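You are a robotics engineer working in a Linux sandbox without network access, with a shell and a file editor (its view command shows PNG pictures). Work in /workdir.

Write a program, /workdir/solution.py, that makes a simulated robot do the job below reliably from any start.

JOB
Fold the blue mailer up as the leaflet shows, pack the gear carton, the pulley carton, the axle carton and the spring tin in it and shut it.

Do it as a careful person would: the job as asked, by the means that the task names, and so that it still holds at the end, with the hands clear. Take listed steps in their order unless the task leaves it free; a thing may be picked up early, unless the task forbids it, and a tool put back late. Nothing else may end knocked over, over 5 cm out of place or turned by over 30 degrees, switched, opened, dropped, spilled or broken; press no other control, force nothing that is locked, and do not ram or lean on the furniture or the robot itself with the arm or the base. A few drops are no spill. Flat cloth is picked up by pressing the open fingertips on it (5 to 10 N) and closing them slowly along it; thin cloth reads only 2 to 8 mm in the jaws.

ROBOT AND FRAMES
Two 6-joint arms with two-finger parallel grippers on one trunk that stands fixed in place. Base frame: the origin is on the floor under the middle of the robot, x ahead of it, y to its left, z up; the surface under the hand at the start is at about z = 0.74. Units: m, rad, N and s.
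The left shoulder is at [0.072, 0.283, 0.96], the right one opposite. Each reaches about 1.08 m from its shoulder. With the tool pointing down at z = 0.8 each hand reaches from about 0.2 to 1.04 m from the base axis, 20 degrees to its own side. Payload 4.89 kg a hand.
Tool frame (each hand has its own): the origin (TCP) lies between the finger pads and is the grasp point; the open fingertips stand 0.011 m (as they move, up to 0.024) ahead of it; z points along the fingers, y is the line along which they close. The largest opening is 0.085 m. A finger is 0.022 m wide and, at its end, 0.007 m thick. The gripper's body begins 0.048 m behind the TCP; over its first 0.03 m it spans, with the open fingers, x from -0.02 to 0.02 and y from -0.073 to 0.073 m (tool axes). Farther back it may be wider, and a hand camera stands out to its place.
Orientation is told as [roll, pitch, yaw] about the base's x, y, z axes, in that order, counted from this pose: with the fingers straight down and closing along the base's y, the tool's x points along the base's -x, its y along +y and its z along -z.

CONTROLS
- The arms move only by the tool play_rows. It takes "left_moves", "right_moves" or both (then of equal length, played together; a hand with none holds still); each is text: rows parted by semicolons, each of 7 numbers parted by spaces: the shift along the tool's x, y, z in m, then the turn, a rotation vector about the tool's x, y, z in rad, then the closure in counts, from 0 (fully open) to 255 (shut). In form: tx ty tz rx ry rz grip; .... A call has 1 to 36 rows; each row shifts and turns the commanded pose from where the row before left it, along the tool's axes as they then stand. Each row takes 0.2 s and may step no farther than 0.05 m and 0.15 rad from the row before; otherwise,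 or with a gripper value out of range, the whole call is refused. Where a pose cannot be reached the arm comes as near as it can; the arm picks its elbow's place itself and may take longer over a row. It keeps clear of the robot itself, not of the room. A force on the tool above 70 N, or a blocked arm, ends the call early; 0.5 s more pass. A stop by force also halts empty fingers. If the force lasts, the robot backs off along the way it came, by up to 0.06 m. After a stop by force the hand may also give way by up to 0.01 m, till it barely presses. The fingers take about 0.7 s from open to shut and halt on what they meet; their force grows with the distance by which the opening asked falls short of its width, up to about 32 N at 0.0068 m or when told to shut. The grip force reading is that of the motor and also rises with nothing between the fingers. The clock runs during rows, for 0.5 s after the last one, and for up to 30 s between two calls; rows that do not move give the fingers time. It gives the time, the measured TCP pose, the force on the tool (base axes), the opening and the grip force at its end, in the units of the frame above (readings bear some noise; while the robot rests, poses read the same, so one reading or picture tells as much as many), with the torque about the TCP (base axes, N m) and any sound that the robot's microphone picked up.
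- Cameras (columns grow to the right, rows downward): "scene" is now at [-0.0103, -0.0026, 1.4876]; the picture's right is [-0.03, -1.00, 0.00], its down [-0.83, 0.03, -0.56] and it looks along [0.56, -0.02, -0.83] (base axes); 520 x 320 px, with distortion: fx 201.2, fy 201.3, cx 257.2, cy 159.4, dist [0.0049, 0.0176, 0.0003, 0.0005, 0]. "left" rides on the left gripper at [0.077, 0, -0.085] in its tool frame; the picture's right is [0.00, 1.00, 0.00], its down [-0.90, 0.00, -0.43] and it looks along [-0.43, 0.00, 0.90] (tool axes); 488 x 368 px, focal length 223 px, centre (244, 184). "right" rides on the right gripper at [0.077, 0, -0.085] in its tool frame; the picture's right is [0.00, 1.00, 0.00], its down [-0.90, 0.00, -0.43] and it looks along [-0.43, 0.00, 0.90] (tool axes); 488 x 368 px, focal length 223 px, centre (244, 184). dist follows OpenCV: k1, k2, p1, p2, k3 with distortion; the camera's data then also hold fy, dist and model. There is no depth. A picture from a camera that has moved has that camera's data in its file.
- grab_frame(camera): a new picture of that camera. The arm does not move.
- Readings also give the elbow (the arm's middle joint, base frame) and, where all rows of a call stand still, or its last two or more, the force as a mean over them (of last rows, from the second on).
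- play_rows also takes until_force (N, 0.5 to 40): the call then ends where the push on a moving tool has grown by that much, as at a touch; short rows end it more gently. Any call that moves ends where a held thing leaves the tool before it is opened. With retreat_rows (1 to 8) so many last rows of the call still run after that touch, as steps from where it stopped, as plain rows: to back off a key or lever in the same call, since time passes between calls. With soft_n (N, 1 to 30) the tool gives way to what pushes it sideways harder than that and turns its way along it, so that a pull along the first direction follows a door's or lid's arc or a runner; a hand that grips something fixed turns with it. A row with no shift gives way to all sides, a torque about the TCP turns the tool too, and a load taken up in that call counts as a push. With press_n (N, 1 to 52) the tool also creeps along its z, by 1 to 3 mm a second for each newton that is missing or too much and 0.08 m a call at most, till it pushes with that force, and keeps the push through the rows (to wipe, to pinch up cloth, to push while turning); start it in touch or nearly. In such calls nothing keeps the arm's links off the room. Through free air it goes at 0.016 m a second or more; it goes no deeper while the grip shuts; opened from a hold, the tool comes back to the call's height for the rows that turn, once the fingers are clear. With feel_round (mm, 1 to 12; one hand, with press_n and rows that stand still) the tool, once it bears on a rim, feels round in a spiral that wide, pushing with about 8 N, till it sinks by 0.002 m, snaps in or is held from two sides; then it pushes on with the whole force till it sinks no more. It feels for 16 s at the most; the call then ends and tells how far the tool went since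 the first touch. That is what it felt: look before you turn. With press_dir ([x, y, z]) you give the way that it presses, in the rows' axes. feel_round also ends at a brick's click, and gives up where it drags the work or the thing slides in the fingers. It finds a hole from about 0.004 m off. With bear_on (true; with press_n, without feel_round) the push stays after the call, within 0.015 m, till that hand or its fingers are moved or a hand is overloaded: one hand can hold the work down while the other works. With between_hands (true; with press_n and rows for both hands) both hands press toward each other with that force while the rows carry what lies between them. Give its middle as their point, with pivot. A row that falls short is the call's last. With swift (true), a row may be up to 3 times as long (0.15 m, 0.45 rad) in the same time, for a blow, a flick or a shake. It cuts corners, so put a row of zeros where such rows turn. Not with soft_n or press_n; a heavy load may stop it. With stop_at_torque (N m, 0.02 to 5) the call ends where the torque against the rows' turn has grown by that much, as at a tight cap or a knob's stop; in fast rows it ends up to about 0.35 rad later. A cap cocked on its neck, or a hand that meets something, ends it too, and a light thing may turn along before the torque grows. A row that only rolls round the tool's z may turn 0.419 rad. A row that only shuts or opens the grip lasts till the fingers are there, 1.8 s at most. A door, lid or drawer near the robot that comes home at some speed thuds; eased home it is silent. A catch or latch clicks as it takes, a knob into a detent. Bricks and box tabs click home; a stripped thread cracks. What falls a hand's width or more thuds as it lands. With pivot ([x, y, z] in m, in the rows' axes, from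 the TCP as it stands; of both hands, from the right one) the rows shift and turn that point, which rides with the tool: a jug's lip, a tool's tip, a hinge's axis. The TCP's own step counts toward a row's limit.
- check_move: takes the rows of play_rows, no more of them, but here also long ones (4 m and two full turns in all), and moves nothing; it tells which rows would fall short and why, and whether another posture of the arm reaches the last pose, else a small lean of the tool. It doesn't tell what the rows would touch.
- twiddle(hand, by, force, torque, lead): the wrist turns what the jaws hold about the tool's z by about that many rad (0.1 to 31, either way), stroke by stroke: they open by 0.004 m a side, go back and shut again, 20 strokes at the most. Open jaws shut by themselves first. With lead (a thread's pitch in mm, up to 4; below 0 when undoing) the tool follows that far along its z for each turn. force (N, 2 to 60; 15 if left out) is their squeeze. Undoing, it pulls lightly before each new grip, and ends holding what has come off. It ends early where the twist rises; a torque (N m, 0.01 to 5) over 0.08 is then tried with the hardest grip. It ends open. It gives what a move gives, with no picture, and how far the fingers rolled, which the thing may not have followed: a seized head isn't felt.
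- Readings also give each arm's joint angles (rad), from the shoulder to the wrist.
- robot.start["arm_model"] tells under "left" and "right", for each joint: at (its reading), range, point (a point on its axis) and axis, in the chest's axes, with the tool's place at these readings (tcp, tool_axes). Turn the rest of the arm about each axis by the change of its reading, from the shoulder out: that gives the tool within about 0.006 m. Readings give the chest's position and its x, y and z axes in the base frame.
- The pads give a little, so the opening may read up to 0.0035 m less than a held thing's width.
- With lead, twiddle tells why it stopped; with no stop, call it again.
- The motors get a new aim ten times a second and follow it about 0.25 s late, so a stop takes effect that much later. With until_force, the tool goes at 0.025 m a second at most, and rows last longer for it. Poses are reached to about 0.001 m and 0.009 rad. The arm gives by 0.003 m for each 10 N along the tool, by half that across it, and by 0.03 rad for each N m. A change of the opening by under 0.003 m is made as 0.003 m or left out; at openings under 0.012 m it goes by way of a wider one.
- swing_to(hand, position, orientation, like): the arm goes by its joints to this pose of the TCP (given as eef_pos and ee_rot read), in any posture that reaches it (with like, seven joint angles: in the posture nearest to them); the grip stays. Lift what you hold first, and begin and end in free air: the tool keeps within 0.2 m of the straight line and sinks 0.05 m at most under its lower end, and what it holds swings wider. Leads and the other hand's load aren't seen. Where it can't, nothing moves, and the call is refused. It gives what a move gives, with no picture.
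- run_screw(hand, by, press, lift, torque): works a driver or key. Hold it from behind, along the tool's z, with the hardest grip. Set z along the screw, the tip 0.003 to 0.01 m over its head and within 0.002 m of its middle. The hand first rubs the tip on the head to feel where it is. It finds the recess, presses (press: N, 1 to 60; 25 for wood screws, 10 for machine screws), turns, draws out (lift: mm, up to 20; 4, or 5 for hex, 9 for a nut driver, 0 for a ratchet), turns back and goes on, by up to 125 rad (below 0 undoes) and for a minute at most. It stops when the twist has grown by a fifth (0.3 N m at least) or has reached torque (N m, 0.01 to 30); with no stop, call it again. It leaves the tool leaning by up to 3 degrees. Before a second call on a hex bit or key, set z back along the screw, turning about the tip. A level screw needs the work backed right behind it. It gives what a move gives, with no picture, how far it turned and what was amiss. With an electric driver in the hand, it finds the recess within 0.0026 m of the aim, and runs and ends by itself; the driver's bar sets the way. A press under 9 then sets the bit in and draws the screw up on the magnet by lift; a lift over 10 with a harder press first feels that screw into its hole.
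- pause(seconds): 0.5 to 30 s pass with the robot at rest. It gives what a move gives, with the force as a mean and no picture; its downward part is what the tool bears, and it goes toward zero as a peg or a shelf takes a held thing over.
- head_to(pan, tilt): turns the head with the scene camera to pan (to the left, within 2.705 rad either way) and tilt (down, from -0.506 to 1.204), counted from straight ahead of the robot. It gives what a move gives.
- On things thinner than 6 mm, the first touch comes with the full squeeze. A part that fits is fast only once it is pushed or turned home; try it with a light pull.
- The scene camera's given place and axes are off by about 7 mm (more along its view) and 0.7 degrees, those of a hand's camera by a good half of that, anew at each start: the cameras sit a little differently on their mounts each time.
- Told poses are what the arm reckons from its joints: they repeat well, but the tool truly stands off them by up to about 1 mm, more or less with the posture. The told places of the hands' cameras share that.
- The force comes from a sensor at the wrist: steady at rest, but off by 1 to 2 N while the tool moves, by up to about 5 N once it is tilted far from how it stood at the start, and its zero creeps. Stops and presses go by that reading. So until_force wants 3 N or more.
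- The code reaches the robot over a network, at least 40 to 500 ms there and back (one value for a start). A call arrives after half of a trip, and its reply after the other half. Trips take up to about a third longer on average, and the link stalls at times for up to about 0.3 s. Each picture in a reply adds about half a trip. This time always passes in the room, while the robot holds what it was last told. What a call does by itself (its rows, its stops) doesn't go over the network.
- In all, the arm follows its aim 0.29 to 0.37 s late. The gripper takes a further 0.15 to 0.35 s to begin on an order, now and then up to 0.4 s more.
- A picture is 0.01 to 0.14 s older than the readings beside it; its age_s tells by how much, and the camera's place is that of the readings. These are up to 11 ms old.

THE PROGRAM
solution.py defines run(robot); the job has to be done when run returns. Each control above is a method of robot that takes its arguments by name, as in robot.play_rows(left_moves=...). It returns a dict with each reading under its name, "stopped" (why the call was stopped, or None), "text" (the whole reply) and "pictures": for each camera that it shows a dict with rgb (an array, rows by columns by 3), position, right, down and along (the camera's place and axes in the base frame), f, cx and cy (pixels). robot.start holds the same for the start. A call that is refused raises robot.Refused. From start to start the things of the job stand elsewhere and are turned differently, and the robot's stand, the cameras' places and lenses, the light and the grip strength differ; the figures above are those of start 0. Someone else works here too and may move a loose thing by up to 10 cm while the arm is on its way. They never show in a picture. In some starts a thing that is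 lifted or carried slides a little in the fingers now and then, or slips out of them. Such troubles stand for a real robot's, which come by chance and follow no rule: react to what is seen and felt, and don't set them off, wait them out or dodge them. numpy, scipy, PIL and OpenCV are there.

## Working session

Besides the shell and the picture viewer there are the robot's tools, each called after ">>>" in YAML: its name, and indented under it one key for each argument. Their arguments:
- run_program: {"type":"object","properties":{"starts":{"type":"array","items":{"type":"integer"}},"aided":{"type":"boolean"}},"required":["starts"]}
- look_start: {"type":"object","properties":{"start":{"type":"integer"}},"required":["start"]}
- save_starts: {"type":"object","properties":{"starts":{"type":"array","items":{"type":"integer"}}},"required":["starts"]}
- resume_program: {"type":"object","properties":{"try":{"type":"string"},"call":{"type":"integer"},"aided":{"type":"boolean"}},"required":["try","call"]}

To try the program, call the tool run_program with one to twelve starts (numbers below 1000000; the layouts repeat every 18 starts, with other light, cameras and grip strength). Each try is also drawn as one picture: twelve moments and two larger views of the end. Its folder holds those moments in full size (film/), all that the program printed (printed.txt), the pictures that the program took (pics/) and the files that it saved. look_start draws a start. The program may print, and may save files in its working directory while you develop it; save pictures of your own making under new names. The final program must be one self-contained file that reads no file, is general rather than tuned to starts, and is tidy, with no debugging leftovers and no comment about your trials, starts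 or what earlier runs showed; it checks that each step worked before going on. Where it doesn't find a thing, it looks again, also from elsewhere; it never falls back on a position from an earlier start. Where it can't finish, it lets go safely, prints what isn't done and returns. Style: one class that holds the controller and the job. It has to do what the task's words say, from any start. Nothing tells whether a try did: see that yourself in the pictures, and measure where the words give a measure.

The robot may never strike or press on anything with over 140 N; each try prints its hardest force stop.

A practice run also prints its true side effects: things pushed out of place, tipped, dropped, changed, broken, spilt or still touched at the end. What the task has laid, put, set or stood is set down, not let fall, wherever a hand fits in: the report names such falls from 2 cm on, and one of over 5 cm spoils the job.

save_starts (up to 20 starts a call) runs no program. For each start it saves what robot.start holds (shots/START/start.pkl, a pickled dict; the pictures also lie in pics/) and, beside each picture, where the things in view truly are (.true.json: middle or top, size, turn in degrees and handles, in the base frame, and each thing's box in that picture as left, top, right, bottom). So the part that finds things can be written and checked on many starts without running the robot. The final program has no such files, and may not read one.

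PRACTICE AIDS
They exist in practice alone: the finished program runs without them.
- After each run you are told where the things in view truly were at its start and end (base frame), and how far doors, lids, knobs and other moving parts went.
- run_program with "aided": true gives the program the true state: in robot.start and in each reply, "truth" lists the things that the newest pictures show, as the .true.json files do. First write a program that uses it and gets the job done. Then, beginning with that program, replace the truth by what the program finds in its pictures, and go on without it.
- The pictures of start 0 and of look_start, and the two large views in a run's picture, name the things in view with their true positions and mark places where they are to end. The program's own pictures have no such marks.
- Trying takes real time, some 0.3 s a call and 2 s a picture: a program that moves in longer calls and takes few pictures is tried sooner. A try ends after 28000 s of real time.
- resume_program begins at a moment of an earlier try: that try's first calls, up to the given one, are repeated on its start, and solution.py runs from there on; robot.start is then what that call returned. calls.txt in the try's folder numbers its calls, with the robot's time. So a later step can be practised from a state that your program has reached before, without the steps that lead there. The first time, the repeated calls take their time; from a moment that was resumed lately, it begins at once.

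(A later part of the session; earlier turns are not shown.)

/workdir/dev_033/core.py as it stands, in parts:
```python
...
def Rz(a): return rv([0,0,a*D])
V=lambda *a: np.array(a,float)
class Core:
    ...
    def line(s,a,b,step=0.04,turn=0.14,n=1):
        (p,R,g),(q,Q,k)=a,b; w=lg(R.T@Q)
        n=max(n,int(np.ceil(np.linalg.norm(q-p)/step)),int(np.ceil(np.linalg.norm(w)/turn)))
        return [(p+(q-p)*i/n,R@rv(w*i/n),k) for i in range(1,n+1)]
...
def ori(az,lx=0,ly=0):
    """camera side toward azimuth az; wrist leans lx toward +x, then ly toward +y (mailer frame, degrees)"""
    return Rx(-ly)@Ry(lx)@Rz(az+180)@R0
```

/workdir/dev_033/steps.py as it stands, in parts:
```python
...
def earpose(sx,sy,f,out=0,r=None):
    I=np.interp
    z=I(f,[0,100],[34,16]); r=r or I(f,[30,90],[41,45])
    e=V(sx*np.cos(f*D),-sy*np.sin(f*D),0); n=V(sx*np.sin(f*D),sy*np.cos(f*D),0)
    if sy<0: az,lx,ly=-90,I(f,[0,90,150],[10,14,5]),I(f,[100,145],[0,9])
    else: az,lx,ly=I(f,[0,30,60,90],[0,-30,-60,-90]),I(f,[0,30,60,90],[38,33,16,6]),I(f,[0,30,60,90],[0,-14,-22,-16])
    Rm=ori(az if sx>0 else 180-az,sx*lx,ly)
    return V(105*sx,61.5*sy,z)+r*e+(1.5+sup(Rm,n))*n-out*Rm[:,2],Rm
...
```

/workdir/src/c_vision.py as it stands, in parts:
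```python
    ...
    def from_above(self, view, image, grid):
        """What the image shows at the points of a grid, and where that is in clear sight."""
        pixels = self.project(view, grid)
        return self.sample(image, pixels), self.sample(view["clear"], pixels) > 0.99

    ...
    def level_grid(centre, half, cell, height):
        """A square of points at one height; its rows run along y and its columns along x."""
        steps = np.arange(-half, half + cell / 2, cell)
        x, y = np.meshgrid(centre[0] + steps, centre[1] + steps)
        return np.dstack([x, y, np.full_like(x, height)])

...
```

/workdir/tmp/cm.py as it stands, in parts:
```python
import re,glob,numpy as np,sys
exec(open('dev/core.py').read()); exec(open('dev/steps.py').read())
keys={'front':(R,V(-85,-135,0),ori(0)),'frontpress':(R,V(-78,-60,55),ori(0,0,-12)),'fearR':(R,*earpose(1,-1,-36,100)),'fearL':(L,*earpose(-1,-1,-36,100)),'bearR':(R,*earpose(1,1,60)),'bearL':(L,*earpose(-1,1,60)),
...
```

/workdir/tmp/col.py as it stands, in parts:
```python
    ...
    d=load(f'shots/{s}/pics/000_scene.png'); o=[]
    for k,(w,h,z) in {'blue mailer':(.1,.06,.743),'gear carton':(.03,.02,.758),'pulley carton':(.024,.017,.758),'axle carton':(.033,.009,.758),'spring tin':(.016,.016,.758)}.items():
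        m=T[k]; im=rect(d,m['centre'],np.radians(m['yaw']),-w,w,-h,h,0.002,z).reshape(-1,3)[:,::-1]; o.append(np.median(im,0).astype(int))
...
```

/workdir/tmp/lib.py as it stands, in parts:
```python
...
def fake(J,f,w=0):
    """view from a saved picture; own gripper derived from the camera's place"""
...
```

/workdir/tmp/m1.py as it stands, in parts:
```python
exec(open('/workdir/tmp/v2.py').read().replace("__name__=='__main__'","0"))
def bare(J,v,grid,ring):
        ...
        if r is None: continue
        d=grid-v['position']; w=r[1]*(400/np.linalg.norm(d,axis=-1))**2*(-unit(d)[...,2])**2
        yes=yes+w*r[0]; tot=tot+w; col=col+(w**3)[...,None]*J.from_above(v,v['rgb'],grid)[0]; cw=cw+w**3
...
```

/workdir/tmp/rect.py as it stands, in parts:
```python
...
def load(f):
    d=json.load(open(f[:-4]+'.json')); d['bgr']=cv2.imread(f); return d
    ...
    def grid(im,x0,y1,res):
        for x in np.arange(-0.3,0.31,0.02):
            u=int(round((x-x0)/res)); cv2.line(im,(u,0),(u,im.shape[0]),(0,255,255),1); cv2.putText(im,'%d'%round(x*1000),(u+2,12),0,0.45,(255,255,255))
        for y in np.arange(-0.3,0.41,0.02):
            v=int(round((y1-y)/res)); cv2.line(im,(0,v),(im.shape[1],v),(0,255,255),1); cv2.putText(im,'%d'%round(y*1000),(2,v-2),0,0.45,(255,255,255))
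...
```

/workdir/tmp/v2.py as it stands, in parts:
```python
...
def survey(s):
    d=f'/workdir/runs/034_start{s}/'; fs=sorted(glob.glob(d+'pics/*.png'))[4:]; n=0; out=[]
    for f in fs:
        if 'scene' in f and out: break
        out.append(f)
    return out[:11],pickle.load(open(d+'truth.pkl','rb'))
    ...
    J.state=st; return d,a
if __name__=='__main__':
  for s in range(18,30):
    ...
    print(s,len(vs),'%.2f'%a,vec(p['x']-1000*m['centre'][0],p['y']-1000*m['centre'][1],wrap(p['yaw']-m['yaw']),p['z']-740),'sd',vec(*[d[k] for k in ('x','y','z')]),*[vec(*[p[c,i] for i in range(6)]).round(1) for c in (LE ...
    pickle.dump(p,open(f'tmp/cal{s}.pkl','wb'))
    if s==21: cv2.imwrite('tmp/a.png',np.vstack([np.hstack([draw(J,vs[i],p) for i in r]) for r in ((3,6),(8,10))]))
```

```bash
cd /workdir && cat > tmp/r1.py <<'E'
exec(open('dev/core.py').read()); exec(open('dev/steps.py').read())
import matplotlib; matplotlib.use('Agg'); import matplotlib.pyplot as plt
K={'hold':(L,V(-178,0,0),ori(180,-30)),'bl0':(R,V(-119,233,60),ori(20)),'bl1':(R,V(-119,80,170),ori(0,-10,15)),'bl2':(R,V(-125,125,200),ori(0)),'front':(R,V(-85,-132,0),ori(0)),'fp':(R,V(-78,-60,55),ori(0,0,-12)),
'bp':(R,V(-70,115,50),ori(0,0,40)),'bp2':(R,V(-70,150,150),ori(0,0,25)),'tilt':(R,V(146,61,255),ori(0,10))}
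for sx,h in ((-1,L),(1,R)):
    for n,a in (('be0',(1,-36,100)),('be60',(1,60)),('fe0',(-1,-36,100)),('fe',(-1,90))): K[n+h[0]]=(h,*earpose(sx,*a))
    K['hw'+h[0]]=(h,V(45*sx,-61.5,38),ori(90-90*sx,20*sx)); K['side'+h[0]]=(h,V(247*sx,0,60),ori(-90)); K['side2'+h[0]]=(h,V(104*sx,0,100),ori(-90))
    K['wing'+h[0]]=(h,V(188*sx,114,163),ori(90+90*sx,62*sx)); K['wing2'+h[0]]=(h,V(75*sx,50,135),ori(90+90*sx,62*sx))
K.update(tuck=(L,V(0,61,294),ori(180)),tuck2=(L,V(0,150,155),ori(180,0,-29)),close0=(L,V(0,115,260),ori(180,0,18)),close=(L,V(0,-74,68),ori(180,0,-25)),top=(R,V(110,-5,66),ori(0,17)))
def margins(h,p,Q,X,Y,yaw):
    MR=Rz(yaw); Q=MR@Q; z=Q[:,2]; o=MR@p-24.5*z; tcp=np.dstack([X+o[0],Y+o[1],X*0+740+o[2]]); sg=1 if h==L else -1
    P5=tcp-242*z; d=P5-V(60,420*sg,960); dd=np.hypot(d[...,0],d[...,1]); r=np.sqrt(np.maximum(dd**2-133**2,1))
    az=np.arctan2(d[...,1],d[...,0])+sg*np.arctan2(133,r); tr=z[0]*np.cos(az)+z[1]*np.sin(az); n=np.hypot(tr,z[2]); u0,u1=-z[2]/n,tr/n
    D4=np.hypot(r-100*u0,d[...,2]-100*u1)
    q6=np.degrees(np.arccos(np.clip(u0*(Q[0,0]*np.cos(az)+Q[1,0]*np.sin(az))+u1*Q[2,0],-1,1)))
    return {'far':817-D4,'near':np.minimum(D4-158,dd-160),'trunk':np.minimum(tcp[...,0],P5[...,0])-205,'other':np.hypot(P5[...,0]-60,P5[...,1]+420*sg)-285,'q6':(q6-5)*4}
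X,Y=np.meshgrid(np.arange(300,760,5.),np.arange(-520,200,5.))
fig,ax=plt.subplots(2,4,figsize=(18,9))
for a,yaw in zip(ax.flat,(-30,-45,-60,-75,-90,-105,-120,-135)):
    M={(k,c):v for k,q in K.items() for c,v in margins(*q,X,Y,yaw).items()}; A=np.array(list(M.values())); m=A.min(0); w=A.argmin(0); names=list(M)
    a.contourf(-Y,X,m,levels=[-20,0,20,40,60,80,200],cmap='viridis'); a.set_title(yaw); a.grid()
    for i in np.unique(w):
        k=(w==i)&(m>-20)&(m<15)
        if k.sum()>12: a.text(-Y[k].mean(),X[k].mean(),'%s %s'%names[i],color='r',fontsize=11,ha='center')
plt.tight_layout(); plt.savefig('tmp/a.png',dpi=85)
E
python3 tmp/r1.py
```

```text
Traceback (most recent call last):
  File "/workdir/tmp/r1.py", line 2, in <module>
    import matplotlib; matplotlib.use('Agg'); import matplotlib.pyplot as plt
    ^^^^^^^^^^^^^^^^^
ModuleNotFoundError: No module named 'matplotlib'
```

View /workdir/tmp/a.png

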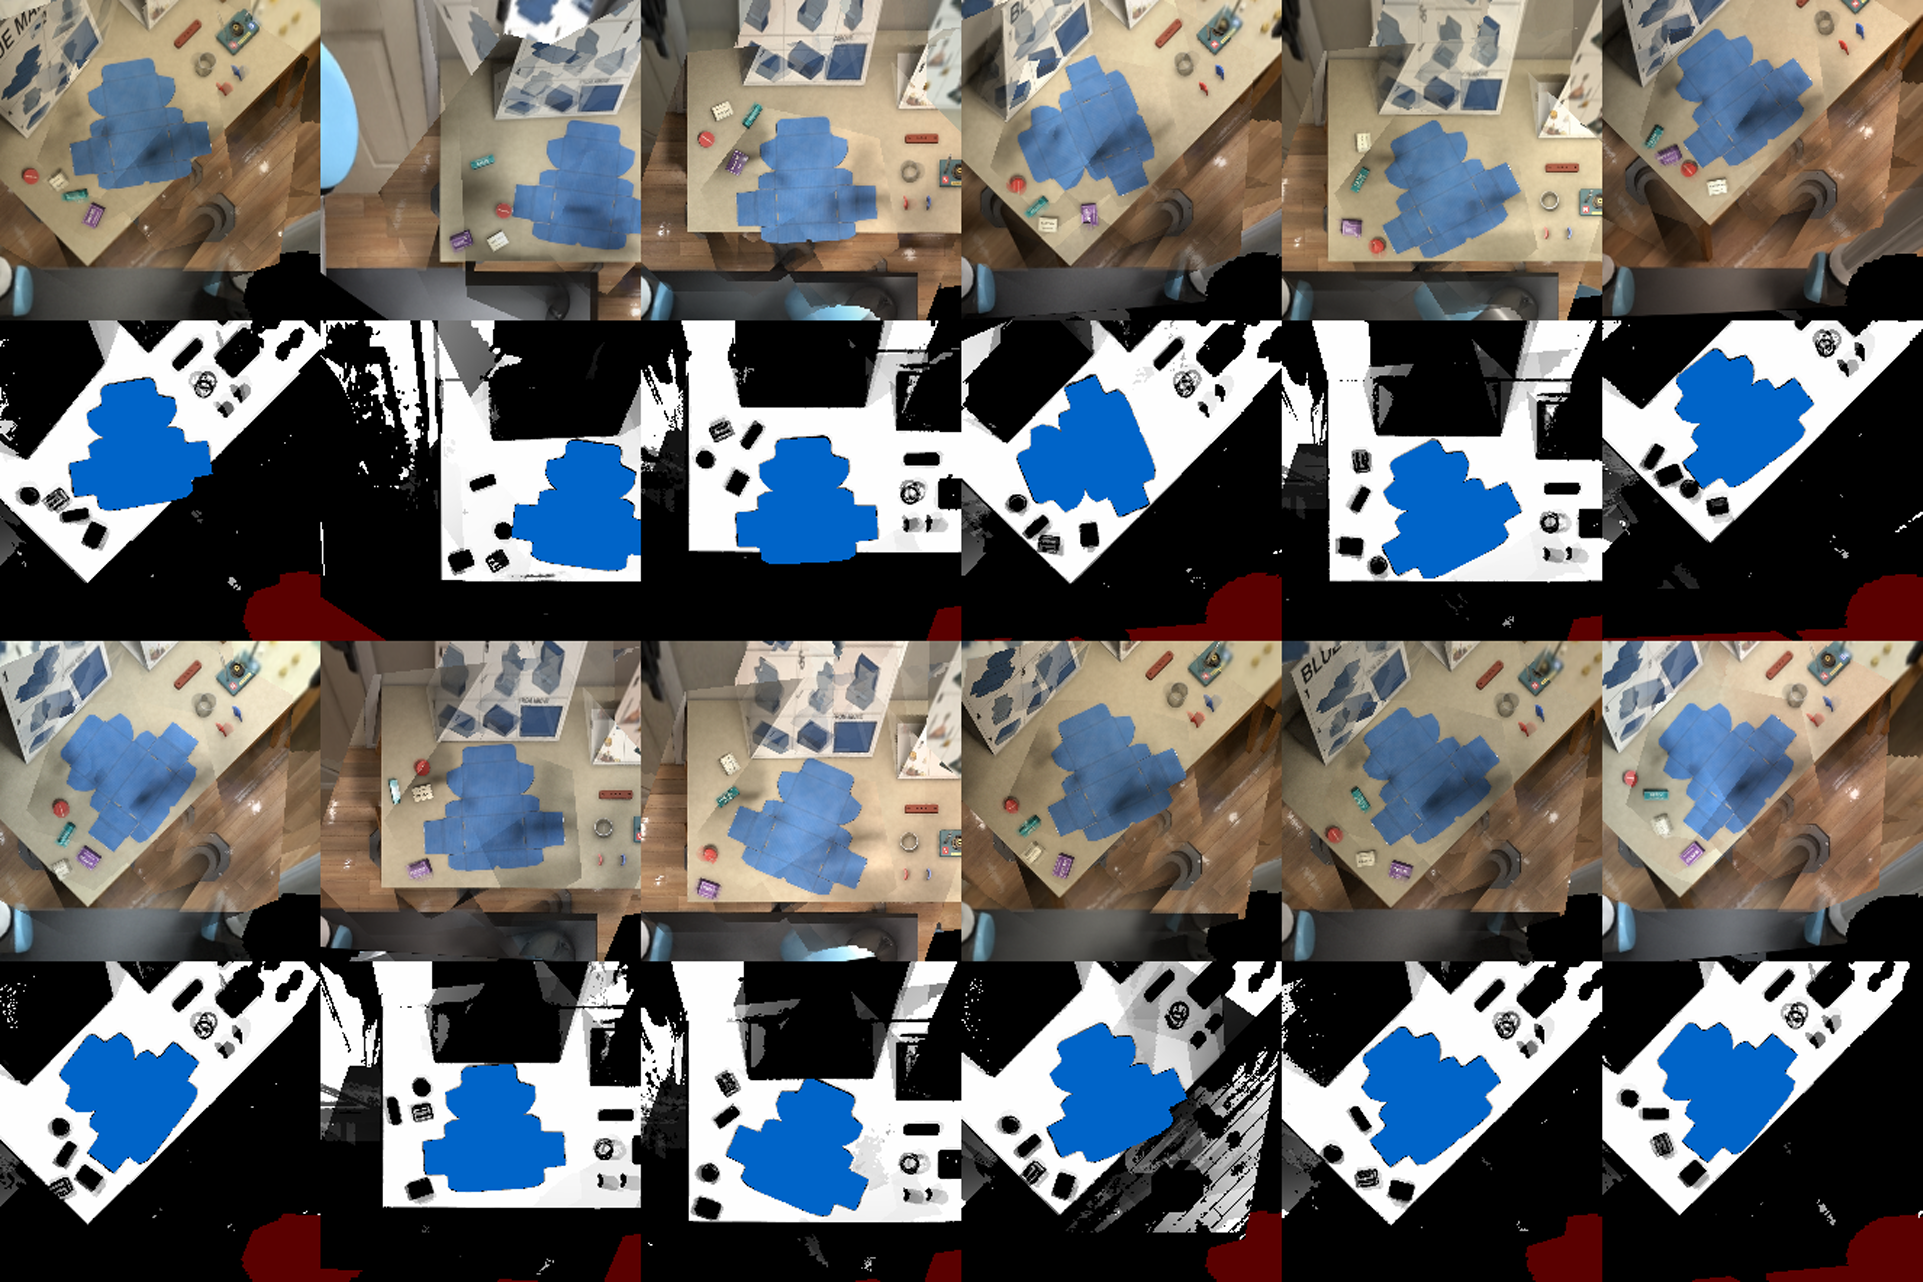

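```bash
cd /workdir && python3 - <<'E'
s=open('tmp/r1.py').read()
s=s.replace("import matplotlib; matplotlib.use('Agg'); import matplotlib.pyplot as plt\n","")
s=s[:s.index('fig,ax=')]+'''
outs=[]
for yaw in (-30,-45,-60,-75,-90,-105,-120,-135):
    M={(k,c):v for k,q in K.items() for c,v in margins(*q,X,Y,yaw).items()}; A=np.array(list(M.values())); m=A.min(0); w=A.argmin(0); names=list(M)
    im=cv2.applyColorMap(np.uint8(np.clip(m//20+2,0,6)*42),cv2.COLORMAP_VIRIDIS); im[m<-20]=255
    im=cv2.resize(im.transpose(1,0,2)[::-1,::-1],None,fx=3,fy=3,interpolation=0); px=lambda x,y:(int((195-y)*.6),int((755-x)*.6))
    for x in range(300,760,100): cv2.line(im,px(x,195),px(x,-520),(150,150,150)); cv2.putText(im,str(x),px(x,195),0,.4,(0,0,0))
    for y in range(-500,200,100): cv2.line(im,px(300,y),px(755,y),(150,150,150)); cv2.putText(im,str(y),px(305,y),0,.4,(0,0,0))
    cv2.putText(im,'yaw %d best %d'%(yaw,m.max()),(150,15),0,.5,(0,0,0))
    for i in np.unique(w):
        k=(w==i)&(m>-30)&(m<15)
        if k.sum()>12: cv2.putText(im,'%s %s'%names[i],px(X[k].mean(),Y[k].mean()+30),0,.4,(0,0,255))
    outs.append(im)
cv2.imwrite('tmp/a.png',np.vstack([np.hstack(outs[:4]),np.hstack(outs[4:])]))
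'''
open('tmp/r1.py','w').write(s)
E
python3 tmp/r1.py
```

```text
(no output)
```

View /workdir/tmp/a.png

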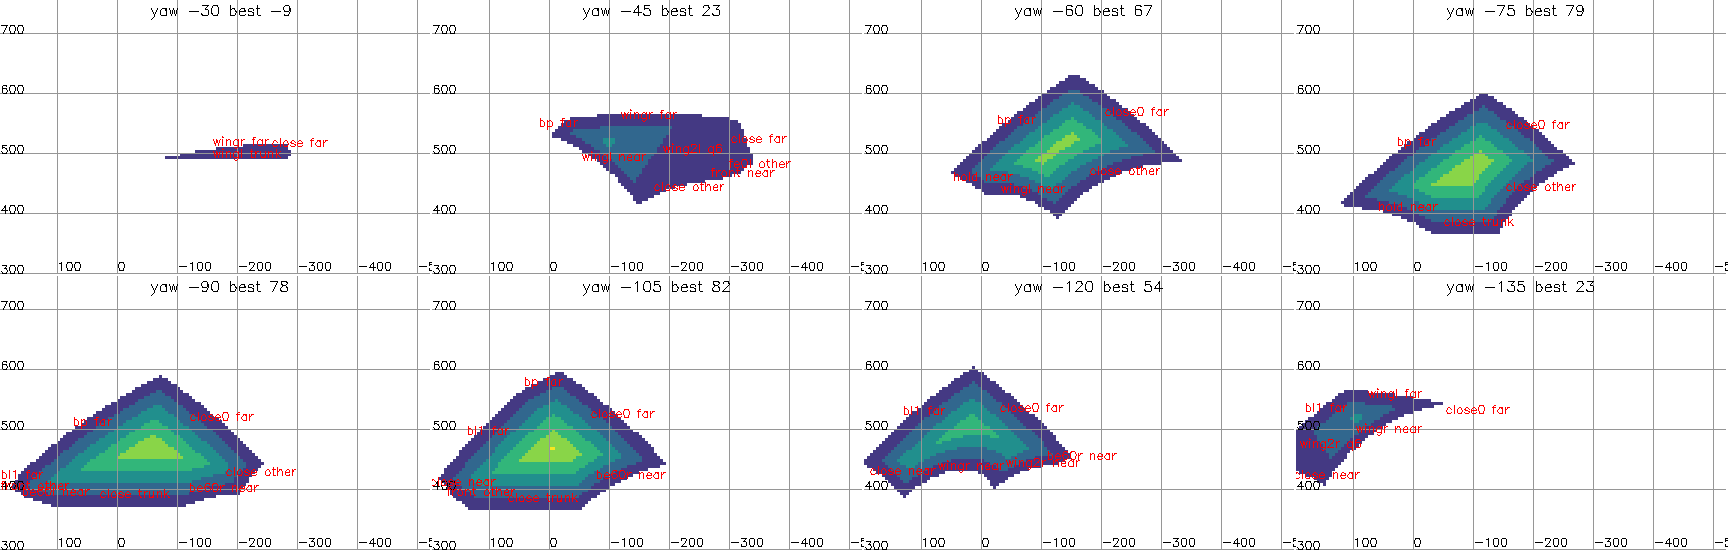

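```bash
cd /workdir && cat > tmp/i1.py <<'E'
exec(open('/workdir/tmp/v2.py').read().replace("__name__=='__main__'","0"))
rows=[]
for name in ('gear carton','pulley carton','axle carton','spring tin'):
  A=[];B=[]
  for s in range(18,30):
    fs,T=survey(s); J=Job(); J.state=pickle.load(open(f'tmp/cal{s}.pkl','rb'))
    if name not in T: A.append(np.zeros((121,121,3))); B.append(A[-1]); continue
    c=1000*vec(*T[name]['centre']); g=J.level_grid(c,60,1,758); best=(1e9,None)
    for f in fs:
        v=fake(J,f); im,ok=J.from_above(v,v['rgb'],g); d=np.linalg.norm(v['position']-c)+500*(1-ok.mean())*10
        if 'scene' in f: B.append(im)
        if d<best[0]: best=(d,im)
    A.append(best[1])
  rows.append(np.hstack(A))
  if name[0]=='p': rows.append(np.hstack(B))
cv2.imwrite('tmp/a.png',cv2.resize(np.uint8(np.vstack(rows))[...,::-1],None,fx=1.3,fy=1.3))
E
python3 tmp/i1.py
```

```text
(no output)
```

View /workdir/tmp/a.png

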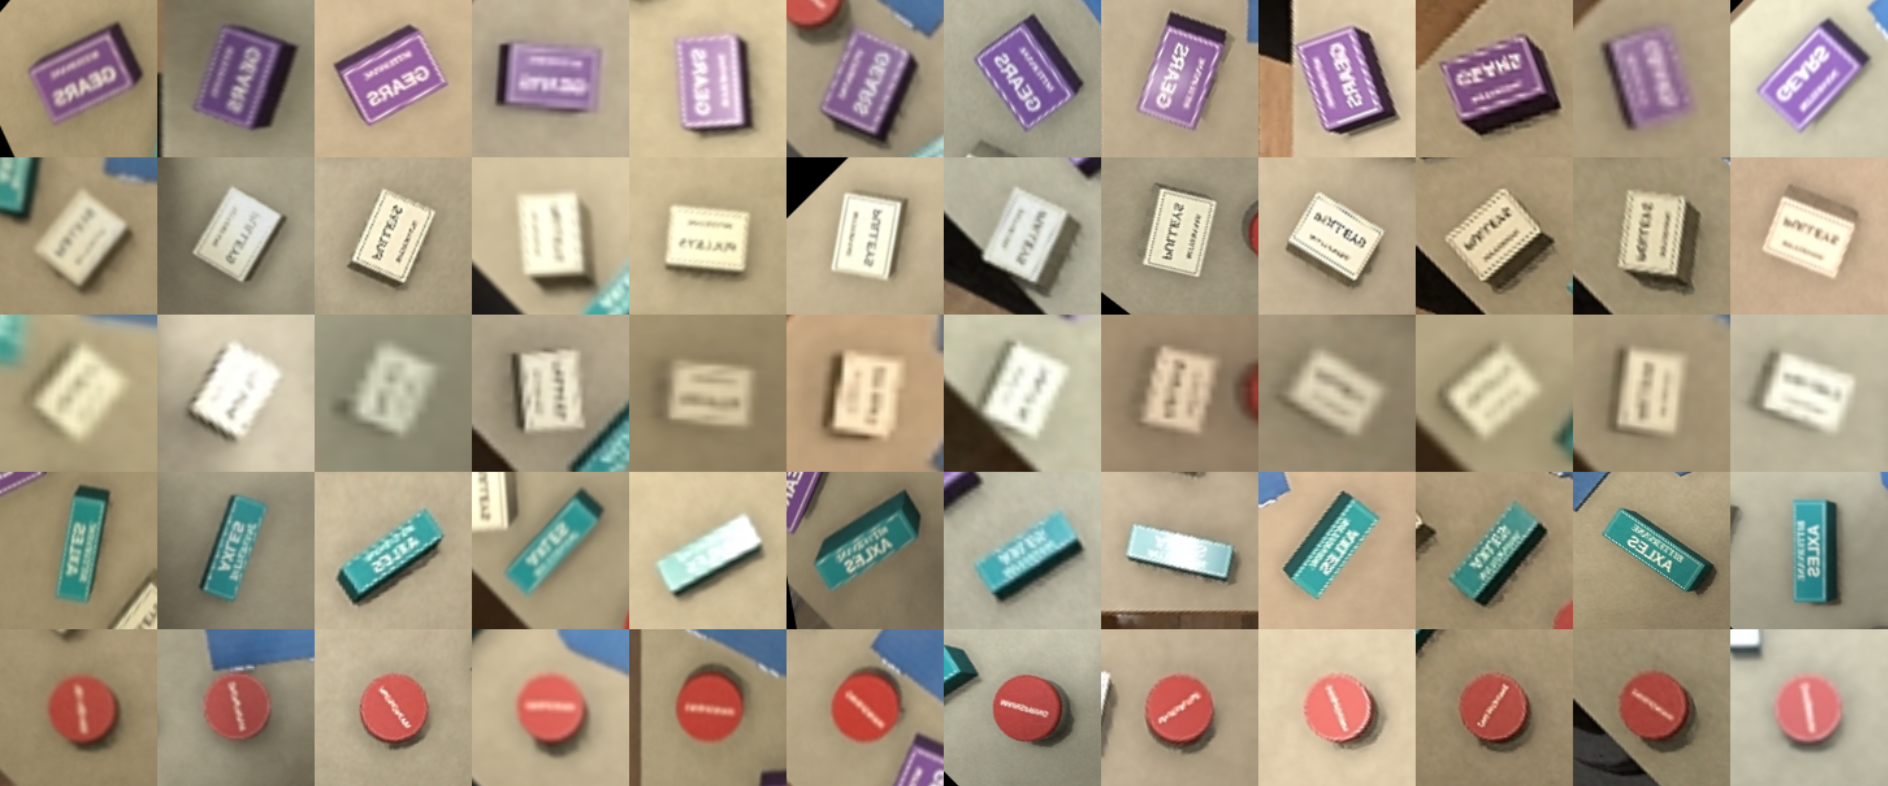

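```bash
cd /workdir && cat runs/*/log.txt | grep -E '^   !' | sed -E 's/[0-9]+(\.[0-9]+)?/N/g; s/(left|right)/H/g' | sort | uniq -c | sort -rn | cut -c1-230 | head -24; head -c 1500 runs/034_start19/calls.txt | tail -c 500; grep -n "body" runs/034_start19/log.txt | head -2 | cut -c1-300; grep -h -i "reach\|short" runs/034_*/calls.txt runs/02*/calls.txt | grep -v check_move | cut -c1-400 | head -5
```

```text
     42    ! H_still pressing with: N
     11    ! stopped in row N (H hand): the held thing H the tool; the commanded pose is now the measured one
     10    ! stops so far: N, the hardest at N N
      8    ! stopped in row N (H hand): the force on the tool changed by as much as was asked; the commanded pose now lies on the row's line, as far along as the tool got
      6    ! stopped in row N (H hand): the held thing H the tool; the commanded pose is now the
      4    ! H hand out of reach, approached as far as the arm can: row N (row N: the arm would meet
      3    ! H_still pressing with: N stopped in row N (H hand): the force on the tool changed by as much as was asked; the commanded pose now lies on the row's line, as far along as the tool got
      2    ! heard: click, click
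      2    ! H hand out of reach, approached as far as the arm can: row N (row N: the arm would mee
      2    ! H hand out of reach, approached as far as the arm can: row N (row N: the arm would m
      2    ! H hand out of reach, approached as far as the arm can: row N (row N: joint N at its end (N is at the shoulder); short by N m and N rad)
      1    ! stops so far: N, the hardest at N N stopped in row N (H hand): the force on the tool passed its limit at N N (the readings are from after the stop); the commanded pose is now the measured one
      1    ! stopped in row N (H hand): the force on the tool passed its limit at N N (the readings are from after the stop); the commanded pose is now the measured one
      1    ! H hand out of reach, approached as far as the arm can: row N (row N: joint N at its end
      1    ! H hand out of reach, approached as far as the arm can: row N (row N: joint N at its en
2.5 s check_move
40 42.7 s check_move
41 43.0 s check_move
42 43.3 s check_move
43 43.7 s check_move
44 44.0 s check_move
45 44.2 s check_move
46 44.4 s check_move
47 44.7 s check_move
48 44.9 s check_move
49 45.2 s check_move
50 45.5 s check_move
51 45.8 s check_move
52 46.1 s check_move
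53 46.4 s check_move
54 46.6 s check_move
55 46.9 s check_move
56 47.1 s check_move
57 47.4 s check_move
58 47.6 s check_move
59 47.9 s check_move
60 48.2 s check_move
61 48.5 s check_move
62 48.7 s check_move
33:   front: right hand would fall short: row 2 (row 2: the arm would meet the robot's body; short by 0.01 m and 0.0 rad; no clear posture reaches the last pose from here; it does with the tool turned by [-0.192, 0.192, 0.0] rad about the base axes) 
37:   bearR: right hand would fall short: row 2 (row 2: the arm would meet the robot's body; short by 0.073 m and 0.0 rad; no clear posture reaches the last pose from here; it does with the tool turned by [-0.192, -0.122, -0.122] rad about the base axes) 
```

```bash
cd /workdir && head -22 runs/034_start19/log.txt | cut -c1-150; for s in 18 20 22 23 24 25 26 27 28 29; do grep slidfree runs/034_start$s/log.txt | sed 's/.*@//' | tr '\n' '|'; done; echo; tail -9 runs/034_start27/log.txt | cut -c1-120; python3 -c "
import pickle
d=pickle.load(open('shots/1/start.pkl','rb')); print(d['text'][:900])"
```

```text
LOOK #1  ('scene',) {} @380 -501 1 y-98 t0
#2 l 606.5 -150.7 300.6 e -0.2 -0.6 0.6 F -0.2 -0.3 -0.1 w0 o -0 -0 0
#2 r 125.5 -701.6 300.8 e -0.7 0.0 0.8 F -0.3 -0.3 0.1 w0 o -0 -0 -0
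LOOK #5  ('scene', 'left', 'right') {} @380 -501 1 y-98 t0
   ! left hand out of reach, approached as far as the arm can: row 6 (row 6: the arm would meet
#6 l 439.5 -258.3 301.1 e 0.0 0.0 0.0 F 0.3 0.5 0.5 w0 o 0 0 0
LOOK #7  ('left',) {} @380 -501 1 y-98 t0
   ! left hand out of reach, approached as far as the arm can: row 1 (row 1: the arm would meet
#8 l 439.5 -258.1 301.1 e 0.0 0.0 0.0 F 0.1 0.9 0.5 w0 o 0 0 -0
LOOK #9  ('left',) {} @380 -501 1 y-98 t0
   ! left hand out of reach, approached as far as the arm can: row 1 (row 1: the arm would meet
#10 l 439.6 -258.4 299.7 e 0.0 0.0 0.0 F 0.1 0.7 0.7 w0 o 0 0 0
LOOK #11  ('left',) {} @380 -501 1 y-98 t0
   ! left hand out of reach, approached as far as the arm can: row 1 (row 1: the arm would meet
#12 l 439.6 -258.3 299.8 e 0.0 0.0 0.0 F 0.0 0.8 0.6 w0 o 0 -0 0
LOOK #13  ('left',) {} @380 -501 1 y-98 t0
   ! left hand out of reach, approached as far as the arm can: row 4 (row 4: joint 3 at its end
#14 l 438.9 -257.9 430.5 e 0.0 0.0 0.0 F 0.2 0.6 0.1 w0 o -0 0 0
#15 l 606.4 -149.3 300.7 e -0.3 0.9 0.7 F -0.4 -0.2 0.2 w0 o 0 0 0
#16 r 401.7 -500.5 299.9 e -0.6 0.3 -0.1 F 0.1 0.0 0.4 w0 o 0 -0 0
LOOK #17  ('right',) {} @380 -501 1 y-98 t0
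#18 r 441.9 -471.6 300.3 e 0.4 -0.1 0.3 F -0.1 -0.3 -0.4 w0 o 0 -1 0
-5 8 2 y-92 t0|-7 7 2 y-97 t0|-2 8 2 y-74 t0|-3 8 2 y-65 t0|-0 8 2 y-48 t0|-4 3 2 y-97 t0|-27 3 1 y-114 t0|-4 9 2 y-76 t0|-1 7 2 y-64 t0|-1 8 2 y-51 t0|
#28* l -140.0 0.4 4.9 e 0.0 0.4 0.0 F 0.4 -0.5 1.9 w85 o 0 -0 0
#29* r 140.2 0.0 4.7 e 0.2 0.0 0.0 F 0.1 -0.4 1.8 w85 o -0 -1 2
#30 l -140.2 0.1 105.2 e -0.1 -0.3 0.2 F -0.9 -0.5 -0.3 w85 o 0 -1 1
#31 r 140.1 0.1 4.4 e 0.1 0.1 2.7 F -0.9 -1.9 7.6 w85 o -1 -1 -0
#32 r 140.4 2.2 4.4 e 0.3 2.2 2.6 F -1.1 2.2 6.3 w86 o -1 -1 -0
#32 l -151.6 -12.9 105.1 e 0.0 0.1 -0.1 F -0.7 -0.9 -0.2 w85 o -1 2 6
LOOK #34 slid ('scene', 'right') {} @-4 9 2 y-76 t0
#35 r 140.8 0.2 102.4 e 0.5 -1.9 -1.9 F 0.3 -0.7 -0.3 w85 o -0 -1 -1
LOOK #37 slidfree ('scene', 'right') {} @-4 9 2 y-76 t0
time: 0.0
left_eef_pos: [0.473, -0.0373, 1.0072]
left_ee_rot: [-0.002, -0.002, 0.002]
left_wrist_force: [0.0, 0.0, 0.0]
left_moment: [0.0, 0.0, 0.0]
left_gripper_width: 0.0851
left_grip_force: 0.0
left_joint angles: [0.616, 0.304, 0.0, 1.569, 1.874, 1.571, 0.618]
left_elbow: [0.159, 0.341, 1.366]
right_eef_pos: [0.3966, -0.5336, 1.0785]
right_ee_rot: [-0.001, 0.0, 0.002]
right_wrist_force: [0.0, 0.0, 0.0]
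right_moment: [0.0, 0.0, 0.0]
right_gripper_width: 0.0851
right_grip_force: 0.0
right_joint angles: [-0.712, -0.391, 0.0, 2.046, 1.655, 1.571, -0.712]
right_elbow: [-0.0579, -0.309, 1.3532]
chest position: [0.0001, 0.0, 0.96]
chest axes: [[1.0, 0.0004, 0.0], [-0.0004, 1.0, 0.0], [0.0, 0.0, 1.0]]
head pan, tilt: [-0.665, 1.047]
```

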